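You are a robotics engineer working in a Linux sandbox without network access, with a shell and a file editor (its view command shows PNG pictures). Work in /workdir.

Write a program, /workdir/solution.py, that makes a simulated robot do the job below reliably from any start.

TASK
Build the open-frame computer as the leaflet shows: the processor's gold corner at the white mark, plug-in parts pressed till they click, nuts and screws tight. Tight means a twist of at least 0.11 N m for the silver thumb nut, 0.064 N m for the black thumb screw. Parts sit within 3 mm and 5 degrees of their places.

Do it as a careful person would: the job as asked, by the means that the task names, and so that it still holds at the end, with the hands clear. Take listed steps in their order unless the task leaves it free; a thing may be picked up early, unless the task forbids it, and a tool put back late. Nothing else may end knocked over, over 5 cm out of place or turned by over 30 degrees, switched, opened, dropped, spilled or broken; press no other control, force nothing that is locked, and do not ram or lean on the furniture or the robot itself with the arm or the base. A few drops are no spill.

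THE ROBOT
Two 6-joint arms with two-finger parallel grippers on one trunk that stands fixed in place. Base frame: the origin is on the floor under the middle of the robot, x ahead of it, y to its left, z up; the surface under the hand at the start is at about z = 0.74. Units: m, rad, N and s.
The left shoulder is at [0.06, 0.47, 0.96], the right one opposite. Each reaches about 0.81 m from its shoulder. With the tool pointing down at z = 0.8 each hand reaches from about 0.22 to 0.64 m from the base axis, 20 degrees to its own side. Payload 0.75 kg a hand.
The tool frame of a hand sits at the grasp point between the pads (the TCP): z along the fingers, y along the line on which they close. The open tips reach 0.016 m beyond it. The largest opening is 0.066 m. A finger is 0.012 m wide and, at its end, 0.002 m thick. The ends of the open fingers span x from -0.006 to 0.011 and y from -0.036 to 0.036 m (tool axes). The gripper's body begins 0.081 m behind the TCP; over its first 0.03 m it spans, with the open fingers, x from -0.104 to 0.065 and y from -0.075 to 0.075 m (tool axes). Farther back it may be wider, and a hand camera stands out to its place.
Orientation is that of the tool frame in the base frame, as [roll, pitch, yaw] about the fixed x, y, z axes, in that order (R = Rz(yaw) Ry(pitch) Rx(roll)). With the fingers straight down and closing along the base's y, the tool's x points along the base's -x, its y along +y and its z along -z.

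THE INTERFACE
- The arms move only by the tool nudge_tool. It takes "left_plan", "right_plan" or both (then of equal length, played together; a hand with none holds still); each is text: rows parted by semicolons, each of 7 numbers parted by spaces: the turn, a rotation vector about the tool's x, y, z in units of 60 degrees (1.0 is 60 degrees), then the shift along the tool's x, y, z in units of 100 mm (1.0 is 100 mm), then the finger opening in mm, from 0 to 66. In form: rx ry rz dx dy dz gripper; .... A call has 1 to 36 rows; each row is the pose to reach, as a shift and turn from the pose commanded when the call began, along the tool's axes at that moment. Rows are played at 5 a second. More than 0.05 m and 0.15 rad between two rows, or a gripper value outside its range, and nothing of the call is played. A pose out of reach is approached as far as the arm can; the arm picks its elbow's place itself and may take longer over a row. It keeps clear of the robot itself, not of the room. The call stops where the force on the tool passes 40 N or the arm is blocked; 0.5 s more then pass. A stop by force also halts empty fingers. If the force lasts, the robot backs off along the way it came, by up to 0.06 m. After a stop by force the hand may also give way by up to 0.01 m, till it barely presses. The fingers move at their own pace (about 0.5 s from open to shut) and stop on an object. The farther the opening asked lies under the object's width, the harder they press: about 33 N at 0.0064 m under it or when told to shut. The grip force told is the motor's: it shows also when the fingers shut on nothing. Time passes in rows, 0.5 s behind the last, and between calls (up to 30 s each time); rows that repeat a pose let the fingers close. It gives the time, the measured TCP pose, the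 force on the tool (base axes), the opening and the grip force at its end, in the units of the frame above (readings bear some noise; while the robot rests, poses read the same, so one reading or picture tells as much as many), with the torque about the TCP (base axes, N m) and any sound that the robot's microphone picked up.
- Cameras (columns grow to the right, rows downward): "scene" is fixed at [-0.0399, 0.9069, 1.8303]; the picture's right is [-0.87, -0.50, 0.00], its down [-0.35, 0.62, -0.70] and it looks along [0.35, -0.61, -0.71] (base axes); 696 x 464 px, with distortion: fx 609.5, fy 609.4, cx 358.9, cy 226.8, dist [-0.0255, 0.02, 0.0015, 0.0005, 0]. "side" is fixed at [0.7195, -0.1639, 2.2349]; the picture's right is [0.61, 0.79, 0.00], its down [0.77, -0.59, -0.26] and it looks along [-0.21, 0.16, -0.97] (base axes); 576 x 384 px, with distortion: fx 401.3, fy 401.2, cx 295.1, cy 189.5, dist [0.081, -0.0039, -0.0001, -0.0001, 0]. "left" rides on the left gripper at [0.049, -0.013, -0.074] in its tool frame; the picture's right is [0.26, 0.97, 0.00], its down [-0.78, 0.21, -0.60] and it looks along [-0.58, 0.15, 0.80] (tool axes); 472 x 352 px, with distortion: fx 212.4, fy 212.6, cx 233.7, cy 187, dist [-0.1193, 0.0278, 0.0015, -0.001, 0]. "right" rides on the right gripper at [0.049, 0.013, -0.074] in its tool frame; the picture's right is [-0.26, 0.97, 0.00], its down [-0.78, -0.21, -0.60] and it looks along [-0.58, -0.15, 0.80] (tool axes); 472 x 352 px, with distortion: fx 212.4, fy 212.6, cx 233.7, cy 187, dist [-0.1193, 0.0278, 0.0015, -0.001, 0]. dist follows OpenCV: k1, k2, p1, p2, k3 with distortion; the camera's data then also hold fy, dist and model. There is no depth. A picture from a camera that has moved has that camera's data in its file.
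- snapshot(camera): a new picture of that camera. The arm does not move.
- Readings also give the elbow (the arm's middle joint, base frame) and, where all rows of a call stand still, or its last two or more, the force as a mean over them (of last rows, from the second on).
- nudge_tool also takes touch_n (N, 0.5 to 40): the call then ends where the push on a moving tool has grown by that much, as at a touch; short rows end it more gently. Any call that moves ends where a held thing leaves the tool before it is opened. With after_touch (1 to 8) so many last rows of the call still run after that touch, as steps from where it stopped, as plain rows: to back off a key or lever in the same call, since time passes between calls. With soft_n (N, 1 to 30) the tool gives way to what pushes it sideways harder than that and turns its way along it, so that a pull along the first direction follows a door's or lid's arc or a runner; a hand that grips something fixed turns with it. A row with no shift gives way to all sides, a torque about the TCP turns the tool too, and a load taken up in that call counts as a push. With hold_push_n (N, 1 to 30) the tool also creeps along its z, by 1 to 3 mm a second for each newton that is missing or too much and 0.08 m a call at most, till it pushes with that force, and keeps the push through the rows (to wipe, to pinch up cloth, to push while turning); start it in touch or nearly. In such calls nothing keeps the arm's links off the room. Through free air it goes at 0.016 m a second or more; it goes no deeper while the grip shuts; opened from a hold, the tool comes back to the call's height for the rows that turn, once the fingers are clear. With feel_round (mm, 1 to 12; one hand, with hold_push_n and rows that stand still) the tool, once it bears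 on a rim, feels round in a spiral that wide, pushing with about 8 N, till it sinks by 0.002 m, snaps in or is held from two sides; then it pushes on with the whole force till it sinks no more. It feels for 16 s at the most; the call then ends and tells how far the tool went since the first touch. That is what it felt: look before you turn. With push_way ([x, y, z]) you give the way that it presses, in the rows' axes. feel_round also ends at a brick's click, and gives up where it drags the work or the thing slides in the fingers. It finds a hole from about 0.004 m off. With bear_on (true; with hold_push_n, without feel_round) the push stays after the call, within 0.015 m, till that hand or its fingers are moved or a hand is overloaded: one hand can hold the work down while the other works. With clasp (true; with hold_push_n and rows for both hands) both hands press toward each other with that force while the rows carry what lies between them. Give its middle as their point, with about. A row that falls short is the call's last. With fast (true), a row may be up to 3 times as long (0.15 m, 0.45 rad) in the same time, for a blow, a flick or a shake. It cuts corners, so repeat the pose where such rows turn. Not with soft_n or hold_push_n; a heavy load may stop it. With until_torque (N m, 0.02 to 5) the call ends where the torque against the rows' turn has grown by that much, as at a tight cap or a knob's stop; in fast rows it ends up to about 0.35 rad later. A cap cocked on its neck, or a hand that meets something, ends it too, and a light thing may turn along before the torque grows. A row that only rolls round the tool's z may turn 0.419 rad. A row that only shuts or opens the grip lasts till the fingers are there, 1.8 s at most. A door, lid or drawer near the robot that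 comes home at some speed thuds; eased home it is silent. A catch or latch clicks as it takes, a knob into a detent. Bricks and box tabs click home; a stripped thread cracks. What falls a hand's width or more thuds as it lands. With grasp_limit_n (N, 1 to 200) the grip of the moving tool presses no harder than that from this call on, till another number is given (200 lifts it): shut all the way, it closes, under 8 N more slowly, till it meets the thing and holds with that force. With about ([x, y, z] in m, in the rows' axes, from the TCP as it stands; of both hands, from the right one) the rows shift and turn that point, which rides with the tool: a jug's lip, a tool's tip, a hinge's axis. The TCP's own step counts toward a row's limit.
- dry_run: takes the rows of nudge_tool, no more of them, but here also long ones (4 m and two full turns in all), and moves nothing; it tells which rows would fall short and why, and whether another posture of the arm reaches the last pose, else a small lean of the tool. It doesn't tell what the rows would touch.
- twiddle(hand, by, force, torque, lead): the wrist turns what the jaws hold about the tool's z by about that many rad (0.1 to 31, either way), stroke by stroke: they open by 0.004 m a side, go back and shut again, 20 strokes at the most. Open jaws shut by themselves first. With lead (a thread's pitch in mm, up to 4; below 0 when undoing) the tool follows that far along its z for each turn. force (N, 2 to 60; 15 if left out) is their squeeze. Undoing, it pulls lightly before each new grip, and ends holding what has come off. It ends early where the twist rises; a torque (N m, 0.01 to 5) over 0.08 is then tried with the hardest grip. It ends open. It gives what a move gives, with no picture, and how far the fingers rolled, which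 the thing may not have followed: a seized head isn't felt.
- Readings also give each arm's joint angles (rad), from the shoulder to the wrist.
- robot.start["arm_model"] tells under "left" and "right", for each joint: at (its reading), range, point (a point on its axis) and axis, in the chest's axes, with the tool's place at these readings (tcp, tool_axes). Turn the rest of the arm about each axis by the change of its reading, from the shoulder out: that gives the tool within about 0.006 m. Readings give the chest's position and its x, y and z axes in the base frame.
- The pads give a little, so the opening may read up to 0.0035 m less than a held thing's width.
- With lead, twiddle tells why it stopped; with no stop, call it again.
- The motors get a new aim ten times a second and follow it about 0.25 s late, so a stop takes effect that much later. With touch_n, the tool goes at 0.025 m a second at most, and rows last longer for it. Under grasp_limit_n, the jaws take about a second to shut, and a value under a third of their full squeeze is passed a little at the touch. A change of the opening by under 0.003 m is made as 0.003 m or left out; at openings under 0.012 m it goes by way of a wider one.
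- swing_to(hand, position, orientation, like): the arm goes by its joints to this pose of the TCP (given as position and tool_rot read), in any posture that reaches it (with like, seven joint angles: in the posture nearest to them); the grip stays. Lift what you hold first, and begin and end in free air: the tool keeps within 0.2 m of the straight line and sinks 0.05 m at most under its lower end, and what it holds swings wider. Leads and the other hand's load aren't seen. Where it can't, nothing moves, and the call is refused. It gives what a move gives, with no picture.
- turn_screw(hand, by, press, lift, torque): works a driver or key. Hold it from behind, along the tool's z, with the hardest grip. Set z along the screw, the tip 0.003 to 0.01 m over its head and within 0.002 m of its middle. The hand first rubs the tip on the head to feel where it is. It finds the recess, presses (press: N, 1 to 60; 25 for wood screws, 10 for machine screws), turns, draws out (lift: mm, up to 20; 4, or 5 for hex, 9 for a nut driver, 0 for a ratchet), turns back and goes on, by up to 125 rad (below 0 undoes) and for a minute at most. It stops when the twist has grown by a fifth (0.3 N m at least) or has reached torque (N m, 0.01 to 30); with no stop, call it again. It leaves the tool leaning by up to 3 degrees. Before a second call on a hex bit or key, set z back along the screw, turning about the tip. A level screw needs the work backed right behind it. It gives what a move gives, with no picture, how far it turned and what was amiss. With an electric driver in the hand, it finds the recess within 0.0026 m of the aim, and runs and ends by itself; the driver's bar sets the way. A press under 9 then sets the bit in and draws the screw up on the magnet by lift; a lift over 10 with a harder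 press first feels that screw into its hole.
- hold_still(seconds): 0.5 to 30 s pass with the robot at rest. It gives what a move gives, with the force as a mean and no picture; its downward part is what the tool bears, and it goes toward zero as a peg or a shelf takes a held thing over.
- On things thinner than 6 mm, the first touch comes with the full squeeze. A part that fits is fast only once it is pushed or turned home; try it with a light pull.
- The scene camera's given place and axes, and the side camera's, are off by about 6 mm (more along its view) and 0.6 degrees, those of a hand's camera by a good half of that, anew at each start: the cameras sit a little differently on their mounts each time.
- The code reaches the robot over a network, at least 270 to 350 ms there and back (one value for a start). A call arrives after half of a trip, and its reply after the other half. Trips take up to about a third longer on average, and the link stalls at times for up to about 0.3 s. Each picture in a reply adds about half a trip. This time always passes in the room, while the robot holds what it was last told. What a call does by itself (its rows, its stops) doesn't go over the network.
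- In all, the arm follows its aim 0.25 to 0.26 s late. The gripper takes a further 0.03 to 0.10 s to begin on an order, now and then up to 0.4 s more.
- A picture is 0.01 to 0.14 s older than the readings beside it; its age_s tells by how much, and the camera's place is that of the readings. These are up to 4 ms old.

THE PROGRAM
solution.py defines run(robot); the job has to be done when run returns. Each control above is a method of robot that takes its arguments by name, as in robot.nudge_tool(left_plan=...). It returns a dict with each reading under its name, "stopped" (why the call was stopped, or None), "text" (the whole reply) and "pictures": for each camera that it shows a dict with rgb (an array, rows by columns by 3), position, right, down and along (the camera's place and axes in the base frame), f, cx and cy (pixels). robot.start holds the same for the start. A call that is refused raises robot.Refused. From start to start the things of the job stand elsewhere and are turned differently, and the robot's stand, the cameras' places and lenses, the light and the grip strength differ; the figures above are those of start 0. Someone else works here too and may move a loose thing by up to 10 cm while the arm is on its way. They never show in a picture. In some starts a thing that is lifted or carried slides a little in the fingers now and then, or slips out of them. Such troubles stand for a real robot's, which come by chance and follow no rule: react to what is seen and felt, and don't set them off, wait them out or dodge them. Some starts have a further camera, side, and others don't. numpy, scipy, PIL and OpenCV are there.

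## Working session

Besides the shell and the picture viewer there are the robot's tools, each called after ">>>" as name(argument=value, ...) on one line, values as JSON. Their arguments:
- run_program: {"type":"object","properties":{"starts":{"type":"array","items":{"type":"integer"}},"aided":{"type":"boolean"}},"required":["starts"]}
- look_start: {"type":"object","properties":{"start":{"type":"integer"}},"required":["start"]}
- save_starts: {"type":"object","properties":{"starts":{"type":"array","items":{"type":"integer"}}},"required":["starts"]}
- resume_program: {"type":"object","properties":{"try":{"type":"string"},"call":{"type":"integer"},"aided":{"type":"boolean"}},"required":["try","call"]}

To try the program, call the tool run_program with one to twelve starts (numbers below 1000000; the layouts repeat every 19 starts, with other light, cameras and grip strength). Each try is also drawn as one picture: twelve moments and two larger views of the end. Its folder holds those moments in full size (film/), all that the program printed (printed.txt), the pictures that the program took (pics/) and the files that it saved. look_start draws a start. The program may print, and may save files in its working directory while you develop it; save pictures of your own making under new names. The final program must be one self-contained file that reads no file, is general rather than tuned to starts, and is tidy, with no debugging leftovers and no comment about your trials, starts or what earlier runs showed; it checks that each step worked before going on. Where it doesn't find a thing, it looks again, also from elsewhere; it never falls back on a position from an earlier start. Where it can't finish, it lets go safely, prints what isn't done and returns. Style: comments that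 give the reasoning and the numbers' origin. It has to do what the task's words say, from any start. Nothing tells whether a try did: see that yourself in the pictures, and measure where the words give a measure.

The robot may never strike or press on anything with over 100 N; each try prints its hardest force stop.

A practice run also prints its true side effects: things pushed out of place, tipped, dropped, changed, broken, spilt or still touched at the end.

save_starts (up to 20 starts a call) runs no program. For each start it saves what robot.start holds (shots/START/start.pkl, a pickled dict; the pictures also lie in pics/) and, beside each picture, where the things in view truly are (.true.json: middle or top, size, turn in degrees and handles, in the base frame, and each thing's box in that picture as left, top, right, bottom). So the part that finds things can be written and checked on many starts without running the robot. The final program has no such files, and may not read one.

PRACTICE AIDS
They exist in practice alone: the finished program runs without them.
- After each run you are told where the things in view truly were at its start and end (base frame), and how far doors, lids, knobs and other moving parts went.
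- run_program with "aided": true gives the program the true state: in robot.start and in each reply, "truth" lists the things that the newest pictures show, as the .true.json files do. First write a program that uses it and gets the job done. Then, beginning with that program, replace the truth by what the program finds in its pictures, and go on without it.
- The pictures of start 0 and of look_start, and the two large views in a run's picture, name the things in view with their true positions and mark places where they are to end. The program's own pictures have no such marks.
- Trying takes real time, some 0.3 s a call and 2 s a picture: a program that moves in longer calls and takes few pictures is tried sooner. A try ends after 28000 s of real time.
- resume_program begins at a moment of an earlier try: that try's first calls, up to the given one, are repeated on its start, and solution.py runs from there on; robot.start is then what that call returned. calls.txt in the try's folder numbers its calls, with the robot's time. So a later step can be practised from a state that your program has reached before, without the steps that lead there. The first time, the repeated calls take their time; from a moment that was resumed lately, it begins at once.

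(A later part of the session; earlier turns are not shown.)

```bash
cd /workdir; cat src/i_find.py src/j_hand.py
```

```text
# ----------------------------------------------------------------------------------------------
# Finding things.
# ----------------------------------------------------------------------------------------------

# Where each part stands in its holder, if it is there.
HOLDERS = {
    'processor': ('left tray', at(-115.4, 55.5, 14.4)), 'heat shield': ('left tray', at(-55, 55, 6)),
    'memory 1': ('left tray', at(-50, -40, 6)), 'memory 2': ('left tray', at(-50, -88, 6)),
    'disk': ('left tray', at(100, -75, 6)), 'socket frame': ('right tray', at(-50, 45, 14)),
    'sound card': ('right tray', at(20.1, -8.2, 7)), 'fan': ('left tray', at(10, 50, 6)),
    'cooler': ('left tray', at(114.5, 50, 6)), 'graphics card': ('right tray', at(90.6, 23.9, 7))}


@functools.cache
def as_sought(name):
    """A holder is plain grey, so it is sought together with the parts that are always in it."""
    solids = PARTS[name].shape.solids
    for other, (holder, T) in list(HOLDERS.items())[:7]:
        if holder == name:
            solids = solids + placed(PARTS[other.rstrip(' 12')].shape.solids, T[:3, 3] / MM)
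    return Part(Shape(solids)) if name.endswith('tray') else PARTS[name]


class MAP:
    """A grid over the bench, for maps of heights above the table."""
    LOW, STEP, SHAPE = np.array([0.1, -0.7]), 3 * MM, (300, 467)

    @classmethod
    def cells(cls, points):
        cells = np.clip(np.rint((points[..., :2] - cls.LOW) / cls.STEP), 0, np.subtract(cls.SHAPE, 1)).astype(np.int32)
        return cells[..., 0], cells[..., 1]


Guess = collections.namedtuple('Guess', 'merit T belief')


class Finder(Mover):
    GOOD = 0.38  # the merit of a right guess is 0.4 to 0.75, that of a wrong one mostly under 0.35

    def evidence(self, views):
        return [Evidence(self.refresh(view)) for view in views]

    def heights(self, skip):
        """The height of the known things over each cell of the map."""
        heights = np.zeros(MAP.SHAPE, np.float32)
        solids = [apply(thing.T, corners) for thing in self.things.values() if thing.found and thing is not skip
                  for corners in thing.part.shape.corners]
        for corners in sorted(solids, key=lambda corners: corners[:, 2].max()):
            cv2.fillConvexPoly(heights, cv2.convexHull(np.column_stack(MAP.cells(corners)[::-1])), corners[:, 2].max() - TABLE)
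        return heights

    def map_clutter(self, views):
        """Marks where the pictures show something else than the table or a tray, such as a cable."""
        xy = MAP.LOW + np.moveaxis(np.indices(MAP.SHAPE), 0, -1) * MAP.STEP
        points, odd, seen = np.insert(xy, 2, TABLE, axis=2), 0, 0.1
        for e in self.evidence(views):
            pixels, depth = e.view.project(points)
            sight = e.view.inside(pixels) & (depth > 0.05) & (depth < e.view.lookup(e.depth, pixels) + 15 * MM)
            odd, seen = odd + sight * (e.view.lookup(e.known - e.anything, pixels) < -2), seen + sight
        self.clutter = (cv2.blur(odd / seen, (3, 3)) > 0.4).astype(np.float32)

    def confirm(self, thing, view):
        """Makes sure that a view shows a thing where it is believed to be."""
        fit = self.track(thing, view)
        self.note('confirm', thing.name, fit.quality, fit.weight)
        if fit.quality < 0.16:
            raise Trouble(f'the {thing.kind} is not where it was')

    def find(self, thing):
        self.seek(thing, self.home_region(thing))

    def oddness(self, thing):
        """From 0 to 2: how far a loose thing is from lying as it can, and how deep it is in something else."""
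        tilt = np.arccos(np.clip((thing.part.rests @ (thing.T @ thing.part.likes)[:, 2, :3].T).max(), -1, 1))
        points = apply(thing.T, thing.part.cloud)
        gaps = [points[:, 2] - TABLE, *(t.part.shape.gap(apply(inv(t.T), points))
                                        for t in self.things.values() if t.found and t is not thing)]
        return np.clip(tilt / (25 * DEG) - 0.3, 0, 1) + np.clip(abs(np.min(gaps)) / (6 * MM) - 0.5, 0, 1)

    def weigh(self, thing, evidence, T, cov, J=None, lying=True):
        """Tries a pose in the views that show most of it. Its merit is mainly the share of edges that fit."""
        before, shape = self.belief.saved(), thing.part.shape
        self.put(thing, T, cov, J)
        seen = np.array([e.score(shape, T[None])[1][0] for e in evidence])
        fits = [self.track(thing, evidence[k].view, 0.1) for k in np.argsort(-seen)[:3] if seen[k] >= 0.15 * seen.max()]
        gain, pixels = np.sum([e.score(shape, (e.T @ inv(self.refresh(e.view).T) @ thing.T)[None]) for e in evidence], 0)[:, 0]
        edges = sum(fit.quality * fit.weight for fit in fits) / (sum(fit.weight for fit in fits) + 10)
        merit = edges + 0.06 * gain / (pixels + 30) - (0.1 * self.oddness(thing) if thing.part.loose and lying else 0)
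        guess = Guess(merit, thing.T, self.belief.saved())
        self.belief.restore(before)
        thing.found = False
        return guess

    def guesses(self, thing, evidence, places, count=6):
        """Poses near these places, the best first."""
        part = as_sought(thing.kind)
        if part.loose:
            yaws, cov = np.arange(0, 360, 15), spread(0.1 * part.shape.radius / MM + 1.5, 9)
        else:  # These stand flat on the table and roughly face the robot.
            yaws, cov = np.arange(-45, 46, 15), spread(np.array([20, 20, 0.3]), np.array([0.1, 0.1, 5]))
        found = sorted((search(part, evidence, place, count, yaws) for place in places), key=lambda poses: -poses[0][0])
        found = [[(score, T) for score, T in poses if part.loose or T[0, 0] > 0.6] for poses in found]
        poses = [T for rank, poses in enumerate(found) for _, T in poses[:max(1, count - 3 * rank)]]
        return sorted((self.weigh(thing, evidence, T, cov) for T in poses), key=lambda guess: -guess.merit)

    def adopt(self, thing, guess, least):
        if guess.merit > least:
            self.belief.restore(guess.belief)
            thing.found = True
        return thing.found

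    def in_holder(self, thing):
        holder, local = HOLDERS[thing.name]
        holder = self.things[holder]
        return holder.T @ local, spread(1.2, 1.5), lever(holder.T[:3, :3] @ local[:3, 3]) @ holder.J

    def glance(self, arm, *things):
        """A picture from where the hand is. The fixed things in it tell where that is; then the named things are fitted."""
        view = self.view(arm)
        for name in ('frame', 'left tray', 'right tray'):
            if self.things[name].found:
                self.track(self.things[name], view, 0.3)
        view.fits = [self.track(thing, view) for thing in things]
        return view

    def look(self, target, distance, elevations=(75, 60, 45), points=None, earlier=(), arms=None, skip=None):
        """Looks at a place with the hand that is better placed, and from another side than in the earlier views."""
        def price(cameras):
            ways = -cameras[:, :3, 2]
            return sum(2.5 * np.exp((ways @ -view.T[:3, 2] - 1) / 0.12) for view in earlier)

        arms = arms or sorted(self.arms, key=lambda arm: norm(arm.shoulder - target))
        for arm, farther in itertools.product(arms, (0, 0.04, 0.1)):
            if not arm.held:
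                with contextlib.suppress(Trouble):
                    self.clear_for(arm, target)
                    self.go(arm, self.viewpoint(arm, target, distance + farther, elevations, points, price, skip), arm.OPEN)
                    return self.glance(arm)
        raise Trouble('no place to look from')

    def seek(self, thing, region, views=()):
        """Finds a loose thing: from afar, then from near by and from other sides until one pose clearly wins."""
        thing.found, views, part = False, list(views), thing.part
        distance = np.clip(0.115 + 1.5 * part.shape.radius, 0, 0.27)
        low, high = np.array(region)
        spots = (low + (high - low) * share for share in itertools.cycle([(0.5, 0.5), (0.3, 0.8), (0.7, 0.2), (0.3, 0.2), (0.7, 0.8)]))
        for attempt in range(11):
            guesses, near = [], []
            if views:
                evidence = self.evidence(views[-4:])
                guesses = self.guesses(thing, evidence, seeds(part.shape, evidence, region, 3 if part.shape.radius > 0.03 else 5))
            if guesses:
                best = guesses[0]
                middle = apply(best.T, part.shape.centre)
                near = [view for view in views if hasattr(view, 'aim') and norm(view.aim - middle) < 0.02 + part.shape.radius / 2]
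                rival = max((g.merit for g in guesses if apart(part, g.T, best.T) > 0.45), default=0)
                self.note('seek', thing.name, attempt, best.merit, rival, len(near), middle, best.T[2, :3])
                if near and best.merit - rival > (0.12, 0.06, 0)[min(len(near), 3) - 1] and self.adopt(thing, best, self.GOOD - 0.02 * len(near)):
                    return
            if guesses and best.merit > 0.2 and len(near) < 3:
                # While the hand goes there, the guess stands in as an obstacle.
                self.put(thing, best.T, spread(5, 5))
                points = apply(best.T, part.cloud[::7])
                views.append(self.look(middle, distance, points=points[points[:, 2] > middle[2]], earlier=near, skip=thing))
                views[-1].aim, thing.found = middle, False
            else:
                views.append(self.look(np.r_[next(spots), TABLE], 0.27, (80, 65), earlier=views[-2:]))
        raise Trouble(f'the {thing.kind} was not found')

    def find_fixed(self, name, region, views, least):
        thing = self.things[name]
        for attempt in range(4):
            evidence = self.evidence(views[-4:])
            guesses = self.guesses(thing, evidence, seeds(as_sought(name).shape, evidence, region, 2), 5)
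            if guesses and self.adopt(thing, guesses[0], least):
                return
            views.append(self.look(np.r_[np.mean(region, 0), TABLE], 0.36, (70, 55), earlier=views[-2:]))
        raise Trouble(f'the {name} was not found')

    def survey(self):
        """Looks over the bench from above the tallest thing, and finds everything on it."""
        views = {arm: [self.view(arm, self.link.start['pictures'][arm.side])] for arm in self.arms}
        for arm in self.arms:
            self.track_fingers(views[arm][0])
            views[arm].append(self.look(np.array([0.41, 0.06 * arm.sign, TABLE]), 0.36, (70, 60), arms=[arm]))
            self.track_fingers(views[arm][1])
            if arm.side == 'left':
                self.find_fixed('frame', ((0.25, -0.25), (0.6, 0.25)), views[arm], 0.5)
            middle = apply(self.things['frame'].T, FRAME.centre)[:2]
            for shift, distance, elevations in (((0, 0.31), 0.36, (80, 70)), ((0.17, 0.33), 0.34, (65, 55))):
                views[arm].append(self.look(np.r_[middle + shift * np.array([1, arm.sign]), TABLE], distance, elevations, arms=[arm]))
            beside = middle + [0, 0.31 * arm.sign]
            self.find_fixed(arm.side + ' tray', (beside - 0.12, beside + 0.12), views[arm], 0.42)
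            evidence = self.evidence(views[arm][1:])
            for name, (holder, _) in HOLDERS.items():
                if holder == arm.side + ' tray':
                    self.adopt(self.things[name], self.weigh(self.things[name], evidence, *self.in_holder(self.things[name])), 0.22)
        left, right = self.arms
        for name, region, arm, least in (('leaflet', ((0.6, -0.5), (0.9, 0.1)), right, 0.8), ('cloth', ((0.6, -0.1), (0.95, 0.5)), left, 0.2)):
            with contextlib.suppress(Trouble):
                self.find_fixed(name, region, views[arm][:], least)
        for thing in sorted(self.things.values(), key=lambda thing: -thing.part.shape.radius):
            if thing.part.loose and not thing.found and not thing.part.round:
                arm = self.arms[HOLDERS.get(thing.name, ['right'])[0].startswith('right')]
                self.seek(thing, self.home_region(thing), views[arm])
        self.map_clutter(views[left][1:] + views[right][1:])
        self.floor = TABLE

    def home_region(self, thing):
        """Round the holder that a part belongs to, as far as it may have tumbled."""
        holder, local = HOLDERS.get(thing.name, ('right tray', at(-120, 0, 0)))
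        place = (self.things[holder].T @ local)[:2, 3]
        reach = (0.2, 0.2) if thing.name in HOLDERS else (0.13, 0.22)
        return np.maximum(place - reach, (0.17, -0.6)), np.minimum(place + reach, (0.8, 0.6))


# ----------------------------------------------------------------------------------------------
# Choosing grips. A part that lies the wrong way up or too far off is set down once or twice on
# its way, and taken anew.
# ----------------------------------------------------------------------------------------------

Leg = collections.namedtuple('Leg', 'cost arm grip opening goal last')
BACK = 45 * MM  # a hand comes and leaves along its fingers by this much


def backed(hand, distance):
    return hand @ pose(p=-Z * distance)


class Planner(Finder):
    SET_DOWN = 3.0  # the price of one more grip; leaning the hand by 40 degrees costs 1

    @staticmethod
    def reach_costs(arm, hands):
        """A price for each pose of the hand, by reach alone. A level hand is clumsier than one that points down."""
        costs = np.full(hands.shape[:-2], np.inf)
        lowest = (hands[..., 2, :3] @ np.vstack([BODY.outline, TIP]).T).min(-1) + hands[..., 2, 3]
        able = (lowest > TABLE - MM) & (np.linalg.norm(apply(hands, -Z * arm.HAND) - arm.shoulder, axis=-1) < 0.62)
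        hands = hands[able]
        costs[able] = (sum(effort(arm.joints_for(h)) for h in (hands, backed(hands, BACK), moved(hands, Z * BACK))) / 3
                       + 2 * np.maximum(hands[:, 2, 2] + 0.5, 0))
        return costs

    def grip_room(self, arm, hand, width, obstacles, margins):
        """The widest of some openings that fits at a grip, and the room that it leaves."""
        q = arm.joints_for(np.array([backed(hand, d) for d in (0, 8 * MM, 20 * MM, BACK)]))
        rooms = [(self.hand_room(arm, q, opening, obstacles).min(), opening)
                 for opening in np.minimum(width + 2 * MM * np.array(margins), arm.OPEN)]
        return max(rooms, key=lambda r: min(r[0], 3 * MM) + 0.1 * r[1])

    def spots(self, thing, count=500):
        """Random poses in which a part can stand on a bare, flat piece of the table or of a tray."""
        part, heights = thing.part, self.heights(thing)
        window = np.ones((7, 7), np.uint8)
        high = cv2.dilate(np.maximum(heights, self.clutter), window)
        low = cv2.erode(heights, window)
        turns = np.array([aligning(up, Z) for up in part.stands])
        R = rz(RANDOM.uniform(0, 360, 12 * count)) @ turns[RANDOM.integers(len(turns), size=12 * count)]
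        xy = RANDOM.uniform((0.24, -0.52), (0.68, 0.52), (len(R), 2))
        poses = resting(part.shape, R, xy, 0)
        under = MAP.cells(apply(poses, part.cloud[::max(1, len(part.cloud) // 120)]))
        top, bottom = high[under].max(1), low[under].min(1)
        flat = (top - bottom < 1.5 * MM) & (top < 8 * MM)
        return moved(poses[flat], top[flat, None] * Z)[:count]

    def chain(self, thing, goals, spots):
        """The first leg of the cheapest way to one of the goals, if need be by way of some of the spots."""
        part, poses = thing.part, np.concatenate([thing.T[None], spots, goals])
        ways = [(arm, grip) for arm in self.arms for grip in part.grips]
        if thing.arm:
            ways.append((thing.arm, Grip(*[inv(thing.estimate.value)] * 2, thing.arm.width, 0)))
        take, give = (np.hstack([self.reach_costs(arm, poses[:, None] @ np.array([grip[side] for _, grip in group]))
                                 for arm, group in itertools.groupby(ways, lambda way: way[0])]) for side in (0, 1))
        take += [grip.price for _, grip in ways]
        give[0] = np.inf
        give[1:1 + len(spots)] += self.SET_DOWN + np.linalg.norm(spots[:, :3, 3] - poses[0, :3, 3], axis=1)[:, None]
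        openings, tested = {}, set()
        if thing.arm:
            take[0], take[1:, -1], take[0, -1] = np.inf, np.inf, 0
            tested.add((0, 0, len(ways) - 1))
        obstacles = self.obstacles(thing.arm or self.arms[0], [thing], other=False)

        # Room is costly to test, so it is only tested along the chain that looks best, until one has passed.
        for _ in range(900):
            left = np.where(np.arange(len(poses)) > len(spots), 0, np.inf)
            for _ in range(3 if len(spots) else 0):
                left = np.minimum(left, (take + (give + left[:, None]).min(0)).min(1))
            onward = (give + left[:, None]).min(0)
            cost, stops, p = (take[0] + onward).min(), [], 0
            if cost == np.inf:
                break
            while p <= len(spots):
                k = np.argmin(take[p] + onward)
                stops += [(0, p, k), (1, p := np.argmin(give[:, k] + left), k)]
            if tested.issuperset(stops):
                _, p, k = stops[1]
                return Leg(cost, *ways[k], openings.get((0, k)), poses[p], p > len(spots))
            for giving, p, k in set(stops) - tested:
                arm, grip = ways[k]
                hand = poses[p] @ grip[giving]
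                if giving:
                    room = min(self.grip_room(arm, hand, grip.width, obstacles, [margin])[0] for margin in (0, 4))
                else:
                    room, openings[p, k] = self.grip_room(arm, hand, grip.width, obstacles + [(part.shape, poses[p])], (10, 7, 5))
                (take, give)[giving][p, k] += np.exp(-room / (2 * MM)) if room > -MM else np.inf
                tested.add((giving, p, k))
        return Leg(np.inf, *[None] * 5)

    def plan(self, thing, goals):
        leg = self.chain(thing, goals, goals[:0])
        for _ in range(3):
            if leg.cost > self.SET_DOWN + 2 and thing.part.stands:
                leg = min(leg, self.chain(thing, goals, self.spots(thing)), key=lambda leg: leg.cost)
            if leg.arm:
                return leg
        raise Trouble(f'no way to take the {thing.kind} to its place')

    def best_hand(self, hands, prices, width, skip=()):
        """The arm that is best placed for one of these poses of the hand, and which one."""
        obstacles = self.obstacles(self.arms[0], skip, other=False)
        costs = np.array([self.reach_costs(arm, hands) + prices + 0.05 * travel(arm.q, arm.joints_for(hands)) for arm in self.arms])
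        for a, k in zip(*np.unravel_index(np.argsort(costs, axis=None)[:np.isfinite(costs).sum()], costs.shape)):
            if self.grip_room(self.arms[a], hands[k], width, obstacles, [0])[0] > 0:
                return self.arms[a], k
        raise Trouble('no hand can reach there')


# ----------------------------------------------------------------------------------------------
# Taking a part, and setting it down.
# ----------------------------------------------------------------------------------------------

class Handler(Planner):
    def settle(self, arm, wanted, things, sideways, upward, tries=5):
        """Brings the hand to the pose wanted(), which gets better known with each look at these things.

        Each wobble leaves the joints a little elsewhere, by some 0.5 mm sideways and 2 mm in height.
        """
        seen = None
        for attempt in range(tries):
            self.slide(arm, wanted(), wobble=1.6)
            if norm((arm.hand - wanted())[:3, 3]) > 14 * MM:
                break
            arm.resync(0.8 / (attempt + 1))
            if seen is None or norm(arm.hand[:3, 3] - seen) > 4 * MM:
                view, seen = self.glance(arm, *things), arm.hand[:3, 3]
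                self.note('fits', [(fit.quality, fit.weight) for fit in view.fits])
            off = change(arm.hand, wanted())
            self.note('settle', off[:3] / MM, off[3:] / DEG)
            if max((norm(off[:2]) + 0.02 * norm(off[3:])) / sideways, abs(off[2]) / upward) < 1 + 0.15 * attempt:
                return
        if norm((arm.hand - wanted())[:3, 3]) > max(2.5 * MM, 2 * upward):
            raise Trouble('something is in the way of the hand')

    def push(self, arm, hand, forces, point, wobble=1.2):
        """Aims at a pose and leans down beyond it, so that the soft joints give these forces (one a row) through a point."""
        forces = -Z * np.array(forces, float)[:, None]
        q = np.broadcast_to(arm.joints_for(hand), (len(forces), 6))
        wrenches = np.c_[forces, np.cross(point - arm.hand[:3, 3], forces)]
        rows = q - arm.sag(q[-1]) + wrenches @ arm.jacobian(q[-1]) * arm.GIVE
        arm.play(arm.wobbling(rows, wobble, 4))

    def fingers_to(self, arm, opening, rows=2):
        arm.play([arm.ik(arm.command)] * rows, opening)

    def approach(self, arm, thing, grip, opening):
        """Puts the open fingers round a thing, guided by the hand's own camera."""
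        self.clear_for(arm, thing.T[:3, 3])
        self.go(arm, arm.joints_for(backed(thing.T @ grip, BACK)), arm.OPEN)
        self.confirm(thing, self.glance(arm))
        arm.opening = opening
        depth = TIP[2] - apply(inv(grip), thing.part.cloud)[:, 2].clip(-0.01).min()
        self.settle(arm, lambda: backed(thing.T @ grip, depth + 5 * MM), [thing], 2.5 * MM, 5 * MM, 2)
        self.settle(arm, lambda: thing.T @ grip, [thing], 1.2 * MM, max(0.8 * MM, depth / 6), 7)

    def pick(self, thing, leg):
        arm, grip = leg.arm, leg.grip
        self.approach(arm, thing, grip.hand, leg.opening)
        self.fingers_to(arm, max(grip.width - 12 * MM, 0), 4)
        self.note('shut', arm.width * 1e3, grip.width * 1e3)
        self.check_grip(arm, grip.width)
        self.attach(thing, arm, grip.hand)
        if grip.carried is grip.hand:
            self.slide(arm, moved(arm.hand, Z * self.lift(thing)), 10 * MM)
            self.loosen_grip(thing)
            self.glance(arm, thing)
        else:
            self.hoist(thing, grip)
        self.note('lifted', arm.width * 1e3, change(inv(grip.carried), thing.estimate.value) / np.repeat([MM, DEG], 3))
        self.check_grip(arm, grip.width)

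    @staticmethod
    def check_grip(arm, width):
        """The pads give, so the opening reads 1 to 3.5 mm less than what they hold."""
        if not -5.5 * MM < arm.width - width < 3.5 * MM:
            raise Trouble('the fingers do not hold the part')

    def lift(self, thing):
        """How far a thing has to rise to be free of what is round it."""
        heights = np.arange(20, 65, 5) * MM
        points = apply(moved(thing.T, heights[:, None] * Z), thing.part.cloud)
        rooms = self.room(points, 0, self.obstacles(thing.arm, other=False))
        return heights[np.argmax(np.minimum(rooms, 12 * MM))]

    def hoist(self, thing, grip):
        """Draws one end of a part straight up till it dangles, with the fingers pointing down as far as they can."""
        arm = thing.arm
        length = np.ptp(thing.part.shape.outline @ grip.carried[:3, 2])
        self.slide(arm, moved(arm.hand, Z * 25 * MM), 10 * MM)
        tip, upright = np.r_[arm.tip[:2], TABLE + length + 45 * MM], turn_of(aligning(arm.hand[:3, 2], -Z))
        share, shift = (a.ravel() for a in np.meshgrid(np.linspace(0, 1, 9), np.arange(0, 0.25, 0.01)))
        inward = unit((arm.shoulder - tip) * [1, 1, 0]) * shift[:, None]
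        q = arm.joints_for(pose(turn(share[:, None] * upright) @ arm.hand[:3, :3], tip + inward) @ pose(p=-TIP))
        path = self.through([arm.q, q[np.argmin(effort(q) - 3 * share + shift / 0.08 + 0.3 * travel(arm.q, q))]])
        self.follow(arm, path, 14 * MM)
        self.find_swing(thing, grip.carried, np.arange(-90, 91, 12))

    def find_swing(self, thing, grip, angles):
        """Finds how far a thing has swung about the line between the pads."""
        arm = thing.arm
        self.detach(arm)
        thing.found = False
        evidence = self.evidence([self.glance(arm)])
        poses = np.array([turned(arm.hand @ inv(grip), arm.hand[:3, 1] * angle * DEG, apply(arm.hand, TIP * 0.7)) for angle in angles])
        guesses = []
        for T in poses[np.argsort(-evidence[0].score(thing.part.shape, poses)[0])[:6]]:
            about = lever(T[:3, 3] - arm.tip) @ both(arm.hand[:3, :3])
            guesses.append(self.weigh(thing, evidence, T, about @ spread(np.array([3, 1, 3]), np.array([2, 8, 2])) @ about.T,
                                      lever(T[:3, 3] - arm.hand[:3, 3]) @ arm.errors(arm.q), lying=False))
        self.note('swing', [(g.merit, change(arm.hand @ inv(grip), g.T)[3:] @ arm.hand[:3, 1] / DEG) for g in guesses])
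        self.adopt(thing, max(guesses, key=lambda guess: guess.merit), -np.inf)
        self.attach(thing, arm, grip)

    def attach(self, thing, arm, grip):
        """From here on the thing rides with the hand. Shutting has turned its faces to the pads and centred it."""
        hand, T = arm.hand, thing.T
        J = both(hand[:3, :3].T) @ (thing.J - lever(T[:3, 3] - hand[:3, 3]) @ arm.errors(arm.q))
        local = inv(hand) @ T
        face = (local @ grip)[:3, 1]
        local = turned(local, turn_of(aligning(face, Y)), np.zeros(3))
        local = moved(local, -Y * (local @ grip)[1, 3])
        about = lever(local[:3, 3])
        keep = about @ np.diag([1, 0, 1, 0, 1, 0]) @ np.linalg.inv(about)
        self.belief.redefine(thing.estimate, local, keep @ J, about @ spread(np.array([1, 0.8, 1]), np.array([1.2, 3, 1.2])) @ about.T)
        thing.arm, arm.held = arm, thing

    def loosen_grip(self, thing, size=1.0):
        """A thing may have slid between the pads, or swung about them."""
        about = lever(thing.estimate.value[:3, 3] - TIP / 2)
        self.belief.loosen(thing.estimate, about @ spread(np.array([1, 0.1, 1]) * size, np.array([0.2, 3, 0.2]) * size) @ about.T)

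    def detach(self, arm):
        thing = arm.held
        self.put(thing, thing.T, spread(1.5, 2), thing.J)
        thing.arm = arm.held = None

    def hand_for(self, arm, T):
        """The hand's pose that puts what it holds at T."""
        return T @ inv(arm.held.estimate.value)

    def release(self, arm):
        """Opens by 4 mm a side and backs off."""
        self.fingers_to(arm, min(arm.width + 9 * MM, arm.OPEN))
        if arm.held:
            self.detach(arm)
        self.slide(arm, backed(arm.hand, BACK))

    def set_down(self, thing, leg):
        arm = thing.arm
        self.clear_for(arm, leg.goal[:3, 3])
        self.go(arm, arm.joints_for(self.hand_for(arm, moved(leg.goal, Z * 30 * MM))))
        self.loosen_grip(thing, 2)
        self.glance(arm, thing)
        self.settle(arm, lambda: self.hand_for(arm, moved(leg.goal, Z * 8 * MM)), [thing], 4 * MM, 5 * MM, 3)
        self.push(arm, self.hand_for(arm, leg.goal), [0, 0, 1, 2, 3], apply(thing.T, thing.part.centre))
        self.push(arm, arm.hand, [1.5], apply(thing.T, thing.part.centre))
        self.release(arm)
        self.belief.loosen(thing.estimate, spread(3, 4))
        self.confirm(thing, self.glance(arm))
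```

```bash
cd /workdir; cat src/k_build.py; cat dev/wrap.py dev/x5.py dev/build.py; cat dev/t9.py
```

```text
# ----------------------------------------------------------------------------------------------
# Building the computer.
# ----------------------------------------------------------------------------------------------

# A part's seat on its base, and two heights above the seat (mm): where the part meets the rim of
# its place, and where it has surely got in. twist is what a thread is tightened to (N m).
Step = collections.namedtuple('Step', 'name seat entry inside clicks twist base', defaults=(False, 0, 'frame'))
STEPS = [
    Step('processor', at(0, 0, 21.4), 2.6, 1.2),
    Step('socket frame', at(0, 0, 24.1), 13, 11),
    Step('nut 1', at(0, -44, 30.1), 6.6, 5.5, twist=0.15),
    Step('nut 2', at(0, 44, 30.1), 6.6, 5.5, twist=0.15),
    Step('heat shield', at(53, 0, 21.5), 3.2, 2.4, True),
    Step('memory 1', at(5, 92.2, 19.2), 5.6, 4.2, True),
    Step('memory 2', at(5, 118.2, 19.2), 5.6, 4.2, True),
    Step('cooler', at(0, 0, 26.4), 3.7, 2.8, True),
    Step('fan', at(-35, 0, 31), 32, 29, True, base='cooler'),
    Step('sound card', at(153, -39.8, 18.6), 7.2, 5.6, True),
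    Step('graphics card', at(90, -8, 18.6), 7.2, 5.6, True),
    Step('screw 1', at(98, -116.6, 114.6), 10, 8.8, twist=0.088),
    Step('screw 2', at(160.5, -116.6, 114.6), 10, 8.8, twist=0.088),
    Step('disk', at(115, 166.1, 9), 20.4, 18.6, True)]


def leaning_hands(point, leans):
    """Poses of the hand with its tips on a point, at every yaw and leaning every way by these angles; and the angles."""
    options = [(lean, way, yaw) for lean in leans for way in (range(0, 360, 30) if lean else [0]) for yaw in range(0, 360, 15)]
    lean, way, yaw = np.array(options, float).T
    return pose(rz(way) @ ry(180 + lean) @ rz(way - yaw), point) @ pose(p=-TIP), lean


class Builder(Handler):
    def seats(self, step):
        """The poses that count as seated, in the base's frame."""
        part = self.things[step.name].part
        return step.seat @ (pose(rz(np.arange(0, 360, 30))) if part.round else part.likes)

    def offset(self, step):
        """How far a part is from its seat: the shift (mm, along the base's axes) and the angle (degrees)."""
        thing = self.things[step.name]
        local = inv(self.things[step.base].T) @ thing.T
        d = min((change(seat, local) for seat in self.seats(step)), key=lambda d: norm(d[3:]))
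        return d[:3] / MM, (angle_between(local[:3, 2], Z) if thing.part.round else norm(d[3:])) / DEG

    def report(self, word, step):
        arm = self.things[step.name].arm
        self.note(word, *self.offset(step), *((arm.reply[arm.side + '_contact_force'], arm.width * 1e3) if arm else ()))

    def watch(self, arm, thing, down):
        """Sends the other hand to look on from the side: a hand's own camera hardly sees a flat part swing between the pads."""
        other, points = self.other(arm), apply(thing.T, thing.part.cloud[::5])
        points = points[points[:, 2] < np.median(points[:, 2])]

        def price(cameras):
            return 2 * (1 - np.abs(cameras[:, :3, 2] @ arm.hand[:3, 1]))

        for distance in np.array([0, 0.05, 0.12]) + 0.15 + thing.part.shape.radius:
            with contextlib.suppress(Trouble):
                self.go(other, self.viewpoint(other, points.mean(0) - Z * down / 2, distance, (40, 30, 50), points, price, thing,
                                              [(BODY, moved(arm.hand, -Z * down))]), other.OPEN)
                return [other, arm]
        return [arm]

    def look_on(self, arms, step):
        things = [self.things[name] for name in (step.base, step.name) if name != 'frame']
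        if things[-1].arm:
            self.loosen_grip(things[-1], 1.5)
        fits = [self.glance(arm, *things).fits[-1] for arm in arms]
        self.note('looked', [(fit.quality, fit.weight) for fit in fits])
        return max(fit.quality for fit in fits)

    def feel_in(self, step, wanted):
        """Sets a part lightly on the rim of its place, and moves it round in growing rings until it sinks in."""
        thing = self.things[step.name]
        self.push(thing.arm, wanted(step.entry), [0, 0, 0, 1, 2, 3], thing.T[:3, 3], 1.5)
        self.report('down', step)
        drift, n = np.zeros(3), np.arange(16)
        for k in range(4):
            shift, _ = self.offset(step)
            if shift[2] < step.inside:
                break
            drift -= 0.5 * self.things[step.base].T[:3, :2] @ shift[:2] * MM
            ring = (spin(2, n * 0.55 + k) @ X) * (1.2 + 0.6 * k) * MM * np.minimum(1, np.minimum(n + 1, 15 - n) / 2)[:, None]
            self.push(thing.arm, moved(wanted(max(step.entry, shift[2] - 1)), drift + ring), [3] * len(n), thing.T[:3, 3], 1.5)
            self.report('ring', step)

    def press(self, arm, hand, point, most, clicks):
        """Presses harder step by step until a catch is heard to take, then eases off. The robot stops by itself at 40 N."""
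        force = 2
        with contextlib.suppress(Stopped):
            while self.link.clicks == clicks and force < most and (arm.hand - hand)[2, 3] > -6 * MM:
                self.push(arm, hand, force + np.array([1.5, 3, 4.5]), point)
                force += 4.5
                self.note('press', force, (arm.hand - hand)[:3, 3] / MM, arm.reply[arm.side + '_contact_force'])
                if norm(arm.reply[arm.side + '_contact_force']) > 32:
                    break
            self.push(arm, arm.hand, np.linspace(force, 1, 4)[1:], point)

    def insert(self, step, seat):
        """Puts the held part into its place, presses it home if it has a catch, and lets go."""
        thing, base = self.things[step.name], self.things[step.base]
        arm, things, clicks = thing.arm, [base, thing][step.base == 'frame':], self.link.clicks
        # The fan's top ends level with the cooler's, so the fingers must leave it 10 mm short.
        last = 10 if step.name == 'fan' else step.inside - 1 if step.twist else 0

        def wanted(height):
            # The fan slides down along the cooler's fins, so it comes toward them from the side.
            aside = -base.T[:3, 0] * max(height - step.entry - 4, 0) * 0.7 * (step.name == 'fan')
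            return self.hand_for(arm, moved(base.T @ seat, (Z * height + aside) * MM))

        self.clear_for(arm, base.T[:3, 3], (base.T @ seat)[:3, 3])
        self.go(arm, arm.joints_for(wanted(step.entry + 27)))
        arms = self.watch(arm, thing, (step.entry + 27) * MM)
        self.look_on(arms, step)
        self.report('over', step)
        for attempt in range(3):
            # The memory's slots have posts at their ends that stand 10 mm above the rim.
            hover = step.entry + (13 if thing.kind == 'memory' else 7)
            self.settle(arm, lambda: wanted(hover), things, 1.0 * MM, 3.5 * MM, 4)
            self.look_on(arms[:1], step)
            self.report('hover', step)
            if norm(self.offset(step)[0][:2]) > 1.8 or self.offset(step)[1] > 2:
                self.settle(arm, lambda: wanted(hover), things, 1.0 * MM, 3.5 * MM, 3)
            self.feel_in(step, wanted)
            self.look_on(arms, step)
            self.report('seen', step)
            shift, angle = self.offset(step)
            if shift[2] > step.entry + 1 or norm(shift[:2]) > 3 or angle > 7:
                continue
            heights = np.r_[np.arange(shift[2], last, -2), last]
            self.push(arm, np.array([wanted(height) for height in heights]), [3] * len(heights), thing.T[:3, 3], 1.5)
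            self.report('slid', step)
            if step.clicks and not last:
                self.press(arm, wanted(0), thing.T[:3, 3], 22, clicks)
            if self.link.clicks > clicks:
                break
            self.look_on(arms, step)
            self.report('home?', step)
            if self.offset(step)[0][2] < max(last + 2, min(step.inside, 3)):
                if not step.clicks:
                    self.push(arm, arm.hand, [2, 1], thing.T[:3, 3])
                break
        else:
            self.slide(arm, wanted(step.entry + 27))
            raise Trouble(f'the {thing.kind} does not go in')
        self.release(arm)
        if self.link.clicks > clicks:
            self.put_on(thing, base, seat, spread(0.7, 1))
        elif step.name == 'fan':
            self.put_on(thing, base, moved(seat, Z * 4 * MM), spread(np.array([1, 1, 5]), 1.5))
        return arms

    def press_top(self, step):
        """Presses a part home with the shut fingertips."""
        thing = self.things[step.name]
        top = np.r_[thing.part.centre[:2], thing.part.shape.high[:, 2].max()]
        hands, lean = leaning_hands(apply(thing.T, top), (0, 10, 20, 30))
        # The tips are longest along the tool's x, so that goes across a narrow top.
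        long_side = thing.T[:3, np.argmax(np.ptp(thing.part.shape.outline, axis=0)[:2])]
        arm, k = self.best_hand(hands, (lean / 20) ** 2 + 2 * np.abs(hands[:, :3, 0] @ long_side), 4 * MM, [thing])
        local = inv(thing.T) @ hands[k]
        self.clear_for(arm, thing.T[:3, 3])
        self.go(arm, arm.joints_for(moved(thing.T @ local, Z * 35 * MM)), 35 * MM)
        self.look_on([arm], step)
        arm.opening = 3 * MM
        self.settle(arm, lambda: moved(thing.T @ local, Z * 9 * MM), [], 1.2 * MM, 4 * MM)
        clicks = self.link.clicks
        self.push(arm, thing.T @ local, [0, 0, 1, 2, 3], arm.tip)
        self.press(arm, moved(thing.T @ local, -Z * max(self.offset(step)[0][2] - 1, 0) * MM), arm.tip, 30, clicks)
        self.slide(arm, moved(arm.hand, Z * 35 * MM))

    def tighten(self, step):
        """Turns a nut or screw down by strokes of nearly a full turn of the wrist."""
        thing = self.things[step.name]
        width, tips = thing.part.grips[0].width, Z * (thing.part.shape.high[:, 2].max() - 8 * MM)
        hands, lean = leaning_hands(apply(thing.T, tips), (0, 3, 6, 9, 12, 15, 18))
        arm, k = self.best_hand(hands, lean / 2, width + 10 * MM, [thing])
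        self.park(self.other(arm))
        self.approach(arm, thing, inv(thing.T) @ hands[k], width + 12 * MM)
        self.note('twist', arm.side, arm.hand[:3, 2], (arm.tip - apply(thing.T, tips)) * 1e3, arm.q)
        stops = 0
        for stroke in range(16):
            arm.roll(arm.LOW[5] + 0.05 - arm.q[5], width + 12 * MM)
            self.belief.loosen(thing.estimate, spread(np.array([0.2, 0.2, 1]), 0.5))
            self.glance(arm, thing)
            self.report('stroke', step)
            off = apply(thing.T, tips) - arm.tip
            self.note('off', off * 1e3, arm.reply[arm.side + '_wrist_torque'], arm.reply[arm.side + '_contact_force'])
            if stops >= 3:
                break
            if norm(off) > 2.5 * MM:
                self.settle(arm, lambda: moved(arm.hand, apply(thing.T, tips) - arm.tip), [thing], 1.2 * MM, 1.5 * MM)
            self.fingers_to(arm, width - 8 * MM, 1)
            if stroke < 2:
                self.push(arm, arm.hand, [2, 4], arm.tip)
            q = arm.q[5]
            try:
                arm.roll(arm.HIGH[5] - 0.05 - arm.q[5], width - 8 * MM, until_torque=step.twist)
            except Stopped:
                stops += 1
            self.note('rolled', arm.q[5] - q, arm.ik(arm.command)[5] - arm.q[5], arm.width * 1e3, arm.reply[arm.side + '_wrist_torque'], arm.reply[arm.side + '_contact_force'])
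            arm.hover()
        self.after(arm, step, width)
        self.slide(arm, backed(arm.hand, BACK))

    def after(self, arm, step, width):
        pass

    def install(self, step):
        thing, base, clicks = self.things[step.name], self.things[step.base], self.link.clicks
        for _ in range(5):
            if not thing.found:
                self.find(thing)
            lift = Z * step.inside * MM * bool(step.twist or step.name == 'fan')
            leg = self.plan(thing, moved(base.T @ self.seats(step), lift))
            self.note('LEG', step.name, leg.arm.side, leg.cost, leg.last, (thing.T @ leg.grip.hand)[:3, 2], (leg.goal @ leg.grip.carried)[:3, 2],
                      leg.goal[:3, 3], leg.goal[2, :3], leg.grip.hand is leg.grip.carried)
            if not thing.arm:
                self.pick(thing, leg)
                if norm(change(inv(leg.grip.carried), thing.estimate.value)[3:]) > 10 * DEG:
                    continue
            if leg.last:
                break
            self.set_down(thing, leg)
        else:
            raise Trouble(f'the {thing.kind} could not be turned the right way up')
        arms = self.insert(step, inv(base.T) @ moved(leg.goal, -lift))
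        if step.twist:
            self.look_on(arms, step)
            self.tighten(step)
        if step.clicks and self.link.clicks == clicks:
            self.look_on(arms, step)
            self.report('unlatched', step)
            self.press_top(step)
        self.look_on(arms, step)
        self.report('DONE', step)


# ---- development wrapper ----
import pickle, os, time, traceback, glob, json
START = int(os.getcwd().split('start')[-1].split('_')[0]) if 'start' in os.getcwd() else -1
def fmt(w):
    if isinstance(w, (float, np.floating)): return '%.3g' % w
    if isinstance(w, (list, tuple, np.ndarray)): return '[' + ' '.join(fmt(x) if not isinstance(x, (float, np.floating)) else '%g' % round(float(x), 3 if np.abs(np.array(w, float)).max() < 1 else 1) for x in w) + ']'
    return str(w)
class Tap:
    def __init__(s, robot):
        s.robot, s.start, s.n, s.t = robot, robot.start, 0, robot.start['t']
        s.log = open('log.txt', 'w'); s.calls = open('calls.pkl', 'wb'); s.Refused = getattr(robot, 'Refused', Exception); s.truth = {}
    def __getattr__(s, name):
        def call(**kw):
            r = getattr(s.robot, name)(**kw); s.n += 1; s.t = r.get('t') or s.t; s.last = r
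            for t in r.get('truth') or []:
                if isinstance(t, dict): s.truth.setdefault(t['name'], []).append((s.t, t))
            extra = [l for l in r.get('text', '').split('\n') if l and not l.startswith(('t:', 'left', 'right', 'chest', 'stops so far'))]
            if name != 'snapshot' and (extra or r.get('stopped')): s.say('  *', name, r.get('stopped'), ' / '.join(extra)[:400])
            pickle.dump((s.n, name, kw, {k: v for k, v in r.items() if k != 'pictures'}), s.calls); s.calls.flush()
            return r
        return call
    def say(s, *w): s.log.write('%d %.0f ' % (s.n, s.t) + ' '.join(fmt(x) for x in w) + '\n'); s.log.flush()
def snapshot_state(B):
    return dict(belief=B.belief.saved(), floor=B.floor, clutter=np.packbits(B.clutter > 0) if hasattr(B, 'clutter') else None, things={k: (t.found, t.arm and t.arm.side, {a: b for a, b in vars(t).items() if a not in ('estimate', 'arm', 'found')}) for k, t in B.things.items()},
                arms=[{a: b for a, b in vars(arm).items() if isinstance(b, (np.ndarray, float, int))} for arm in B.arms])
def restore_state(B, st):
    B.belief.restore(st['belief']); B.floor = st['floor']
    if st.get('clutter') is not None: B.clutter = np.unpackbits(st['clutter'])[:np.prod(MAP.SHAPE)].reshape(MAP.SHAPE).astype(np.float32)
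    for arm, d in zip(B.arms, st['arms']): vars(arm).update(d); arm.held = None
    for k, (f, side, d) in st['things'].items():
        t = B.things[k]; vars(t).update(d); t.found = f; t.arm = side and B.arms[side == 'right']
        if t.arm: t.arm.held = t
def make(cls, robot):
    tap = Tap(robot); resumed = robot.start['t'] > 0; os.makedirs('/workdir/states', exist_ok=True)
    if resumed: tap.start = pickle.load(open(f'/workdir/shots/{START % 19}/start.pkl', 'rb'))
    class Dev(cls):
        def note(s, *w): tap.say(*w)
        def view(s, arm, picture=None):
            picture = picture or s.link.call('snapshot', camera=arm.side)['pictures'][arm.side]
            pickle.dump(dict(n=tap.n, side=arm.side, pic=picture, state=snapshot_state(s)), views); views.flush()
            return super().view(arm, picture)
        def mark(s, label):
            s.fingers_to(s.arms[0], s.arms[0].opening, 1)
            pickle.dump((label, snapshot_state(s)), open(f'/workdir/states/{START}_{tap.t:.1f}.pkl', 'wb')); tap.say('MARK', label)
    views = open('views.pkl', 'wb'); B = Dev(tap); B.label = None; B.tap = tap
    if resumed:
        f = min(glob.glob(f'/workdir/states/{START}_*.pkl'), key=lambda f: abs(float(f.split('_')[-1][:-4]) - robot.start['t']))
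        B.label, st = pickle.load(open(f, 'rb')); restore_state(B, st); tap.say('resumed', f, B.label)
        for arm in B.arms: arm.reply = robot.start
    return B
def small_truth(B, kind):
    ts = [t for f in glob.glob(f'/workdir/shots/{START % 19}/pics/*.true.json') for t in json.load(open(f))['things'] if 'thumb ' + kind in t['name']]
    ts = list({tuple(t['centre']): t for t in ts}.values())
    new = [(tt, t) for k, v in B.tap.truth.items() if 'thumb ' + kind in k for tt, t in v]
    if new:
        last = max(tt for tt, t in new); now = [t for tt, t in new if tt == last]
        if len(now) == 2: ts = now
        else:
            B.known = getattr(B, 'known', {}); old = B.known.get(kind, ts)
            k = int(np.argmin([norm(np.array(o['centre']) - now[0]['centre']) for o in old])); ts = [now[0], old[1 - k]]
        B.known = {**getattr(B, 'known', {}), kind: ts}
    return sorted((t for t in ts if abs(t['centre'][1] - B.things['frame'].T[1, 3]) > .13 and t['centre'][2] < .78), key=lambda t: (t['tilt'], t['centre'][1]))
def tell(B, word):
    for k, v in B.tap.truth.items():
        if word in k:
            for tt, t in v[-2:]:
                if tt == v[-1][0]: B.note('   truth', k, tt, t['centre'], t['yaw'], t['tilt'], t['foot_top_z'])
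def self_shift(B):
    t = [v for k, v in B.tap.truth.items() if k == 'card holder'][0][-1][1]
    return np.r_[B.things['right tray'].T[:2, 3] - t['centre'][:2], 0]
class X5(Builder):
    def after(B, arm, step, width):
        if step.name[-1] == '1': return
        for k, (a, st) in enumerate([(.1, .05), (.1, .05), (.2, .05), (.5, .1), (1, .4), (2, .4)]):
            arm.roll(a, width - 8 * MM, st); B.note('hard', a, arm.ik(arm.command)[5] - arm.q[5], arm.reply[arm.side + '_wrist_torque'], arm.reply[arm.side + '_grasp_force']); B.glance(arm); tell(B, step.name[:-2])
        arm.hover(); arm.roll(-.5, width + 12 * MM); arm.roll(.5, width + 12 * MM, .1); B.note('free', arm.ik(arm.command)[5] - arm.q[5], arm.reply[arm.side + '_wrist_torque'])
    def find(B, th):
        if not th.part.round: return super().find(th)
        vs = []
        for k in range(3):
            c = np.array(small_truth(B, th.kind)[0]['centre']); vs.append(B.look(c, 0.125, earlier=vs, elevations=(75, 60, 45) if k else (80, 70)))
        t = small_truth(B, th.kind)[0]; c = np.array(t['centre'])
        ev = B.evidence(vs); c = c + self_shift(B)
        if t['tilt'] > 60: Rs = [rz(t['yaw'] + a) @ ry(t['tilt']) for a in (90, -90)]
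        elif t['tilt'] > 5: Rs = [rz(a) @ ry(t['tilt']) for a in range(0, 360, 45)]
        else: Rs = [np.eye(3)]
        g = sorted((B.weigh(th, ev, pose(R, c - R @ th.part.shape.centre), spread(np.array([3, 3, 1.5]), 4)) for R in Rs), key=lambda g: -g.merit)
        B.note('small', [x.merit for x in g], g[0].T[:3, 3], g[0].T[2, :3], g[0].T[:3, 2], c, t['yaw'], t['tilt']); B.adopt(th, g[0], -1)
    def confirm(B, th, view):
        try: super().confirm(th, view)
        except Trouble:
            if not th.part.round: raise
    def pick(B, th, leg):
        try: super().pick(th, leg)
        finally: tell(B, th.kind.split()[-1] if 'card' not in th.kind else th.kind)
    def set_down(B, th, leg):
        try: super().set_down(th, leg)
        finally: tell(B, th.kind.split()[-1] if 'card' not in th.kind else th.kind); B.mark('down ' + th.name)
    def report(B, word, step):
        super().report(word, step)
        if word in ('seen', 'stroke', 'DONE'): tell(B, step.name.rstrip(' 12'))
JOBS = {5: 'socket nut', 8: 'socket nut', 9: 'socket nut', 0: 'socket nut', 6: 'graphics screw', 2: 'graphics screw', 4: 'graphics screw', 15: 'graphics screw', 17: 'graphics screw', 11: 'graphics screw', 16: 'processor cooler fan', 18: 'processor cooler fan'}
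def run(robot):
    B = make(X5, robot); t0 = time.time()
    if not B.label: B.survey(); B.mark('surveyed')
    for step in STEPS:
        if not any(w in step.name for w in JOBS[START % 19].split()): continue
        for attempt in range(2):
            try: B.install(step); break
            except Exception as e:
                B.note('FAILED', repr(e)[:150] if isinstance(e, Trouble) else traceback.format_exc()[-700:])
                for a in B.arms:
                    if a.held:
                        B.glance(a)
                        if 'left the tool' not in str(e) and a.held.part.mass > .05: return
                        B.release(a)
                    elif a.hand[2, 3] < .83:
                        a.hover(); B.release(a)
                B.things[step.name].found = False
        B.mark(step.name); B.note('real', time.time() - t0)
"""concatenate the sources into one module"""
import sys,glob,types
def text(files): return ''.join(open(f).read() for f in files)
def load(upto='z'):
    m=types.ModuleType('S'); 
    for f in sorted(glob.glob('/workdir/src/*.py')):
        if f.split('/')[-1][0]<=upto: exec(compile(open(f).read(),f,'exec'),m.__dict__)
    return m
if __name__=='__main__':
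    open('/workdir/solution.py','w').write(text(sorted(glob.glob('/workdir/src/*.py'))+sys.argv[1:]))
from triples import *
kind=sys.argv[1]; ims=[]; MM=S.MM
AX=[(t,a) for t,n in {'nut':((0,1),(180,1),(14,6),(47,18),(90,30)),'screw':((0,1),(180,1),(90,30))}[kind] for a in np.arange(n)*360/n]
g=np.stack(np.meshgrid(*[np.arange(-8,8.1,.6)]*2,indexing='ij'),-1).reshape(-1,2)
body={'nut':7.5,'screw':17}[kind]*MM*S.Z
def templ(v,e,sh,T,name):
    px,_=v.project(S.apply(T,sh.centre)); c=px.round().astype(int)
    P=np.stack(np.meshgrid(np.arange(-24,25),np.arange(-24,25)),-1)+c
    depth,thing,mat,nor=v.cast(P.astype(float),{name:(sh,T)}); ray=v.rays(P); ray/=np.linalg.norm(ray,axis=-1,keepdims=True)
    z=(ray-2*(ray*nor).sum(-1,keepdims=True)*nor)[...,2]
    up=np.float32((mat==S.MATERIAL['metal'])*(1+z)/2); dark=np.float32(mat==S.MATERIAL['black'])
    Q=np.stack(np.meshgrid(np.arange(-36,37),np.arange(-36,37)),-1)+c
    G=v.lookup(e.gain(S.MATERIAL['metal']),Q); L=v.lookup(v.image[...,0],Q)
    if kind=='nut':
        D=cv2.morphologyEx(L,cv2.MORPH_BLACKHAT,cv2.getStructuringElement(cv2.MORPH_ELLIPSE,(11,11)))
        return cv2.matchTemplate(G,up,cv2.TM_CCORR)/600, cv2.matchTemplate(np.minimum(D,.7)-.2,dark,cv2.TM_CCORR)/20
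    return cv2.matchTemplate(G,np.float32(mat==S.MATERIAL['metal']),cv2.TM_CCORR)/200, cv2.matchTemplate(v.lookup(e.gain(S.MATERIAL['black']),Q),dark,cv2.TM_CCORR)/1000
def orient(B,th,ev,c,step=.6):
    out=[]
    for t,a in AX:
        R=S.rz(a)@S.ry(t); T=S.pose(R,c-R@body); q=[]; Ts=[]
        for E in ev:
            v=E.view; v.scene[th.name]=(th.part.shape,T); e=S.Edges(v,th.name,T,step)
            if e.count<8: continue
            d=v.project(c)[1]; e.weight=np.maximum(e.weight,.7); CH=np.c_[g*d/v.f@v.T[:3,:2].T,np.zeros((len(g),3))]
            A,H=[S.map_coordinates(m,(g[:,::-1]+12).T,order=1) for m in templ(v,E,th.part.shape,T,th.name)]
            q.append(np.array([e.score(CH)/e.weight.sum(),A,H])); Ts.append(CH[:,:3])
        out.append((t,a,T,np.array(q),np.array(Ts)))
    return out
D=[]
for r,n,c,tilt in pickle.load(open(f'tri_{kind}.pkl','rb'))[:int(sys.argv[2])]:
    B,vs=load3(r,n); th=B.things[kind+' 2']; th.found=False
    ev=B.evidence(vs); c=np.r_[c[:2]+[-.001,0],c[2]+.001]
    if kind=='screw': c=np.r_[S.seeds(th.part.shape,ev,(c[:2]-.012,c[:2]+.012),1)[0],c[2] if tilt>45 else c[2]+.005]
    D.append((r,n,tilt,orient(B,th,ev,c)))
pickle.dump(D,open(f'/tmp/or_{kind}.pkl','wb'))
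```

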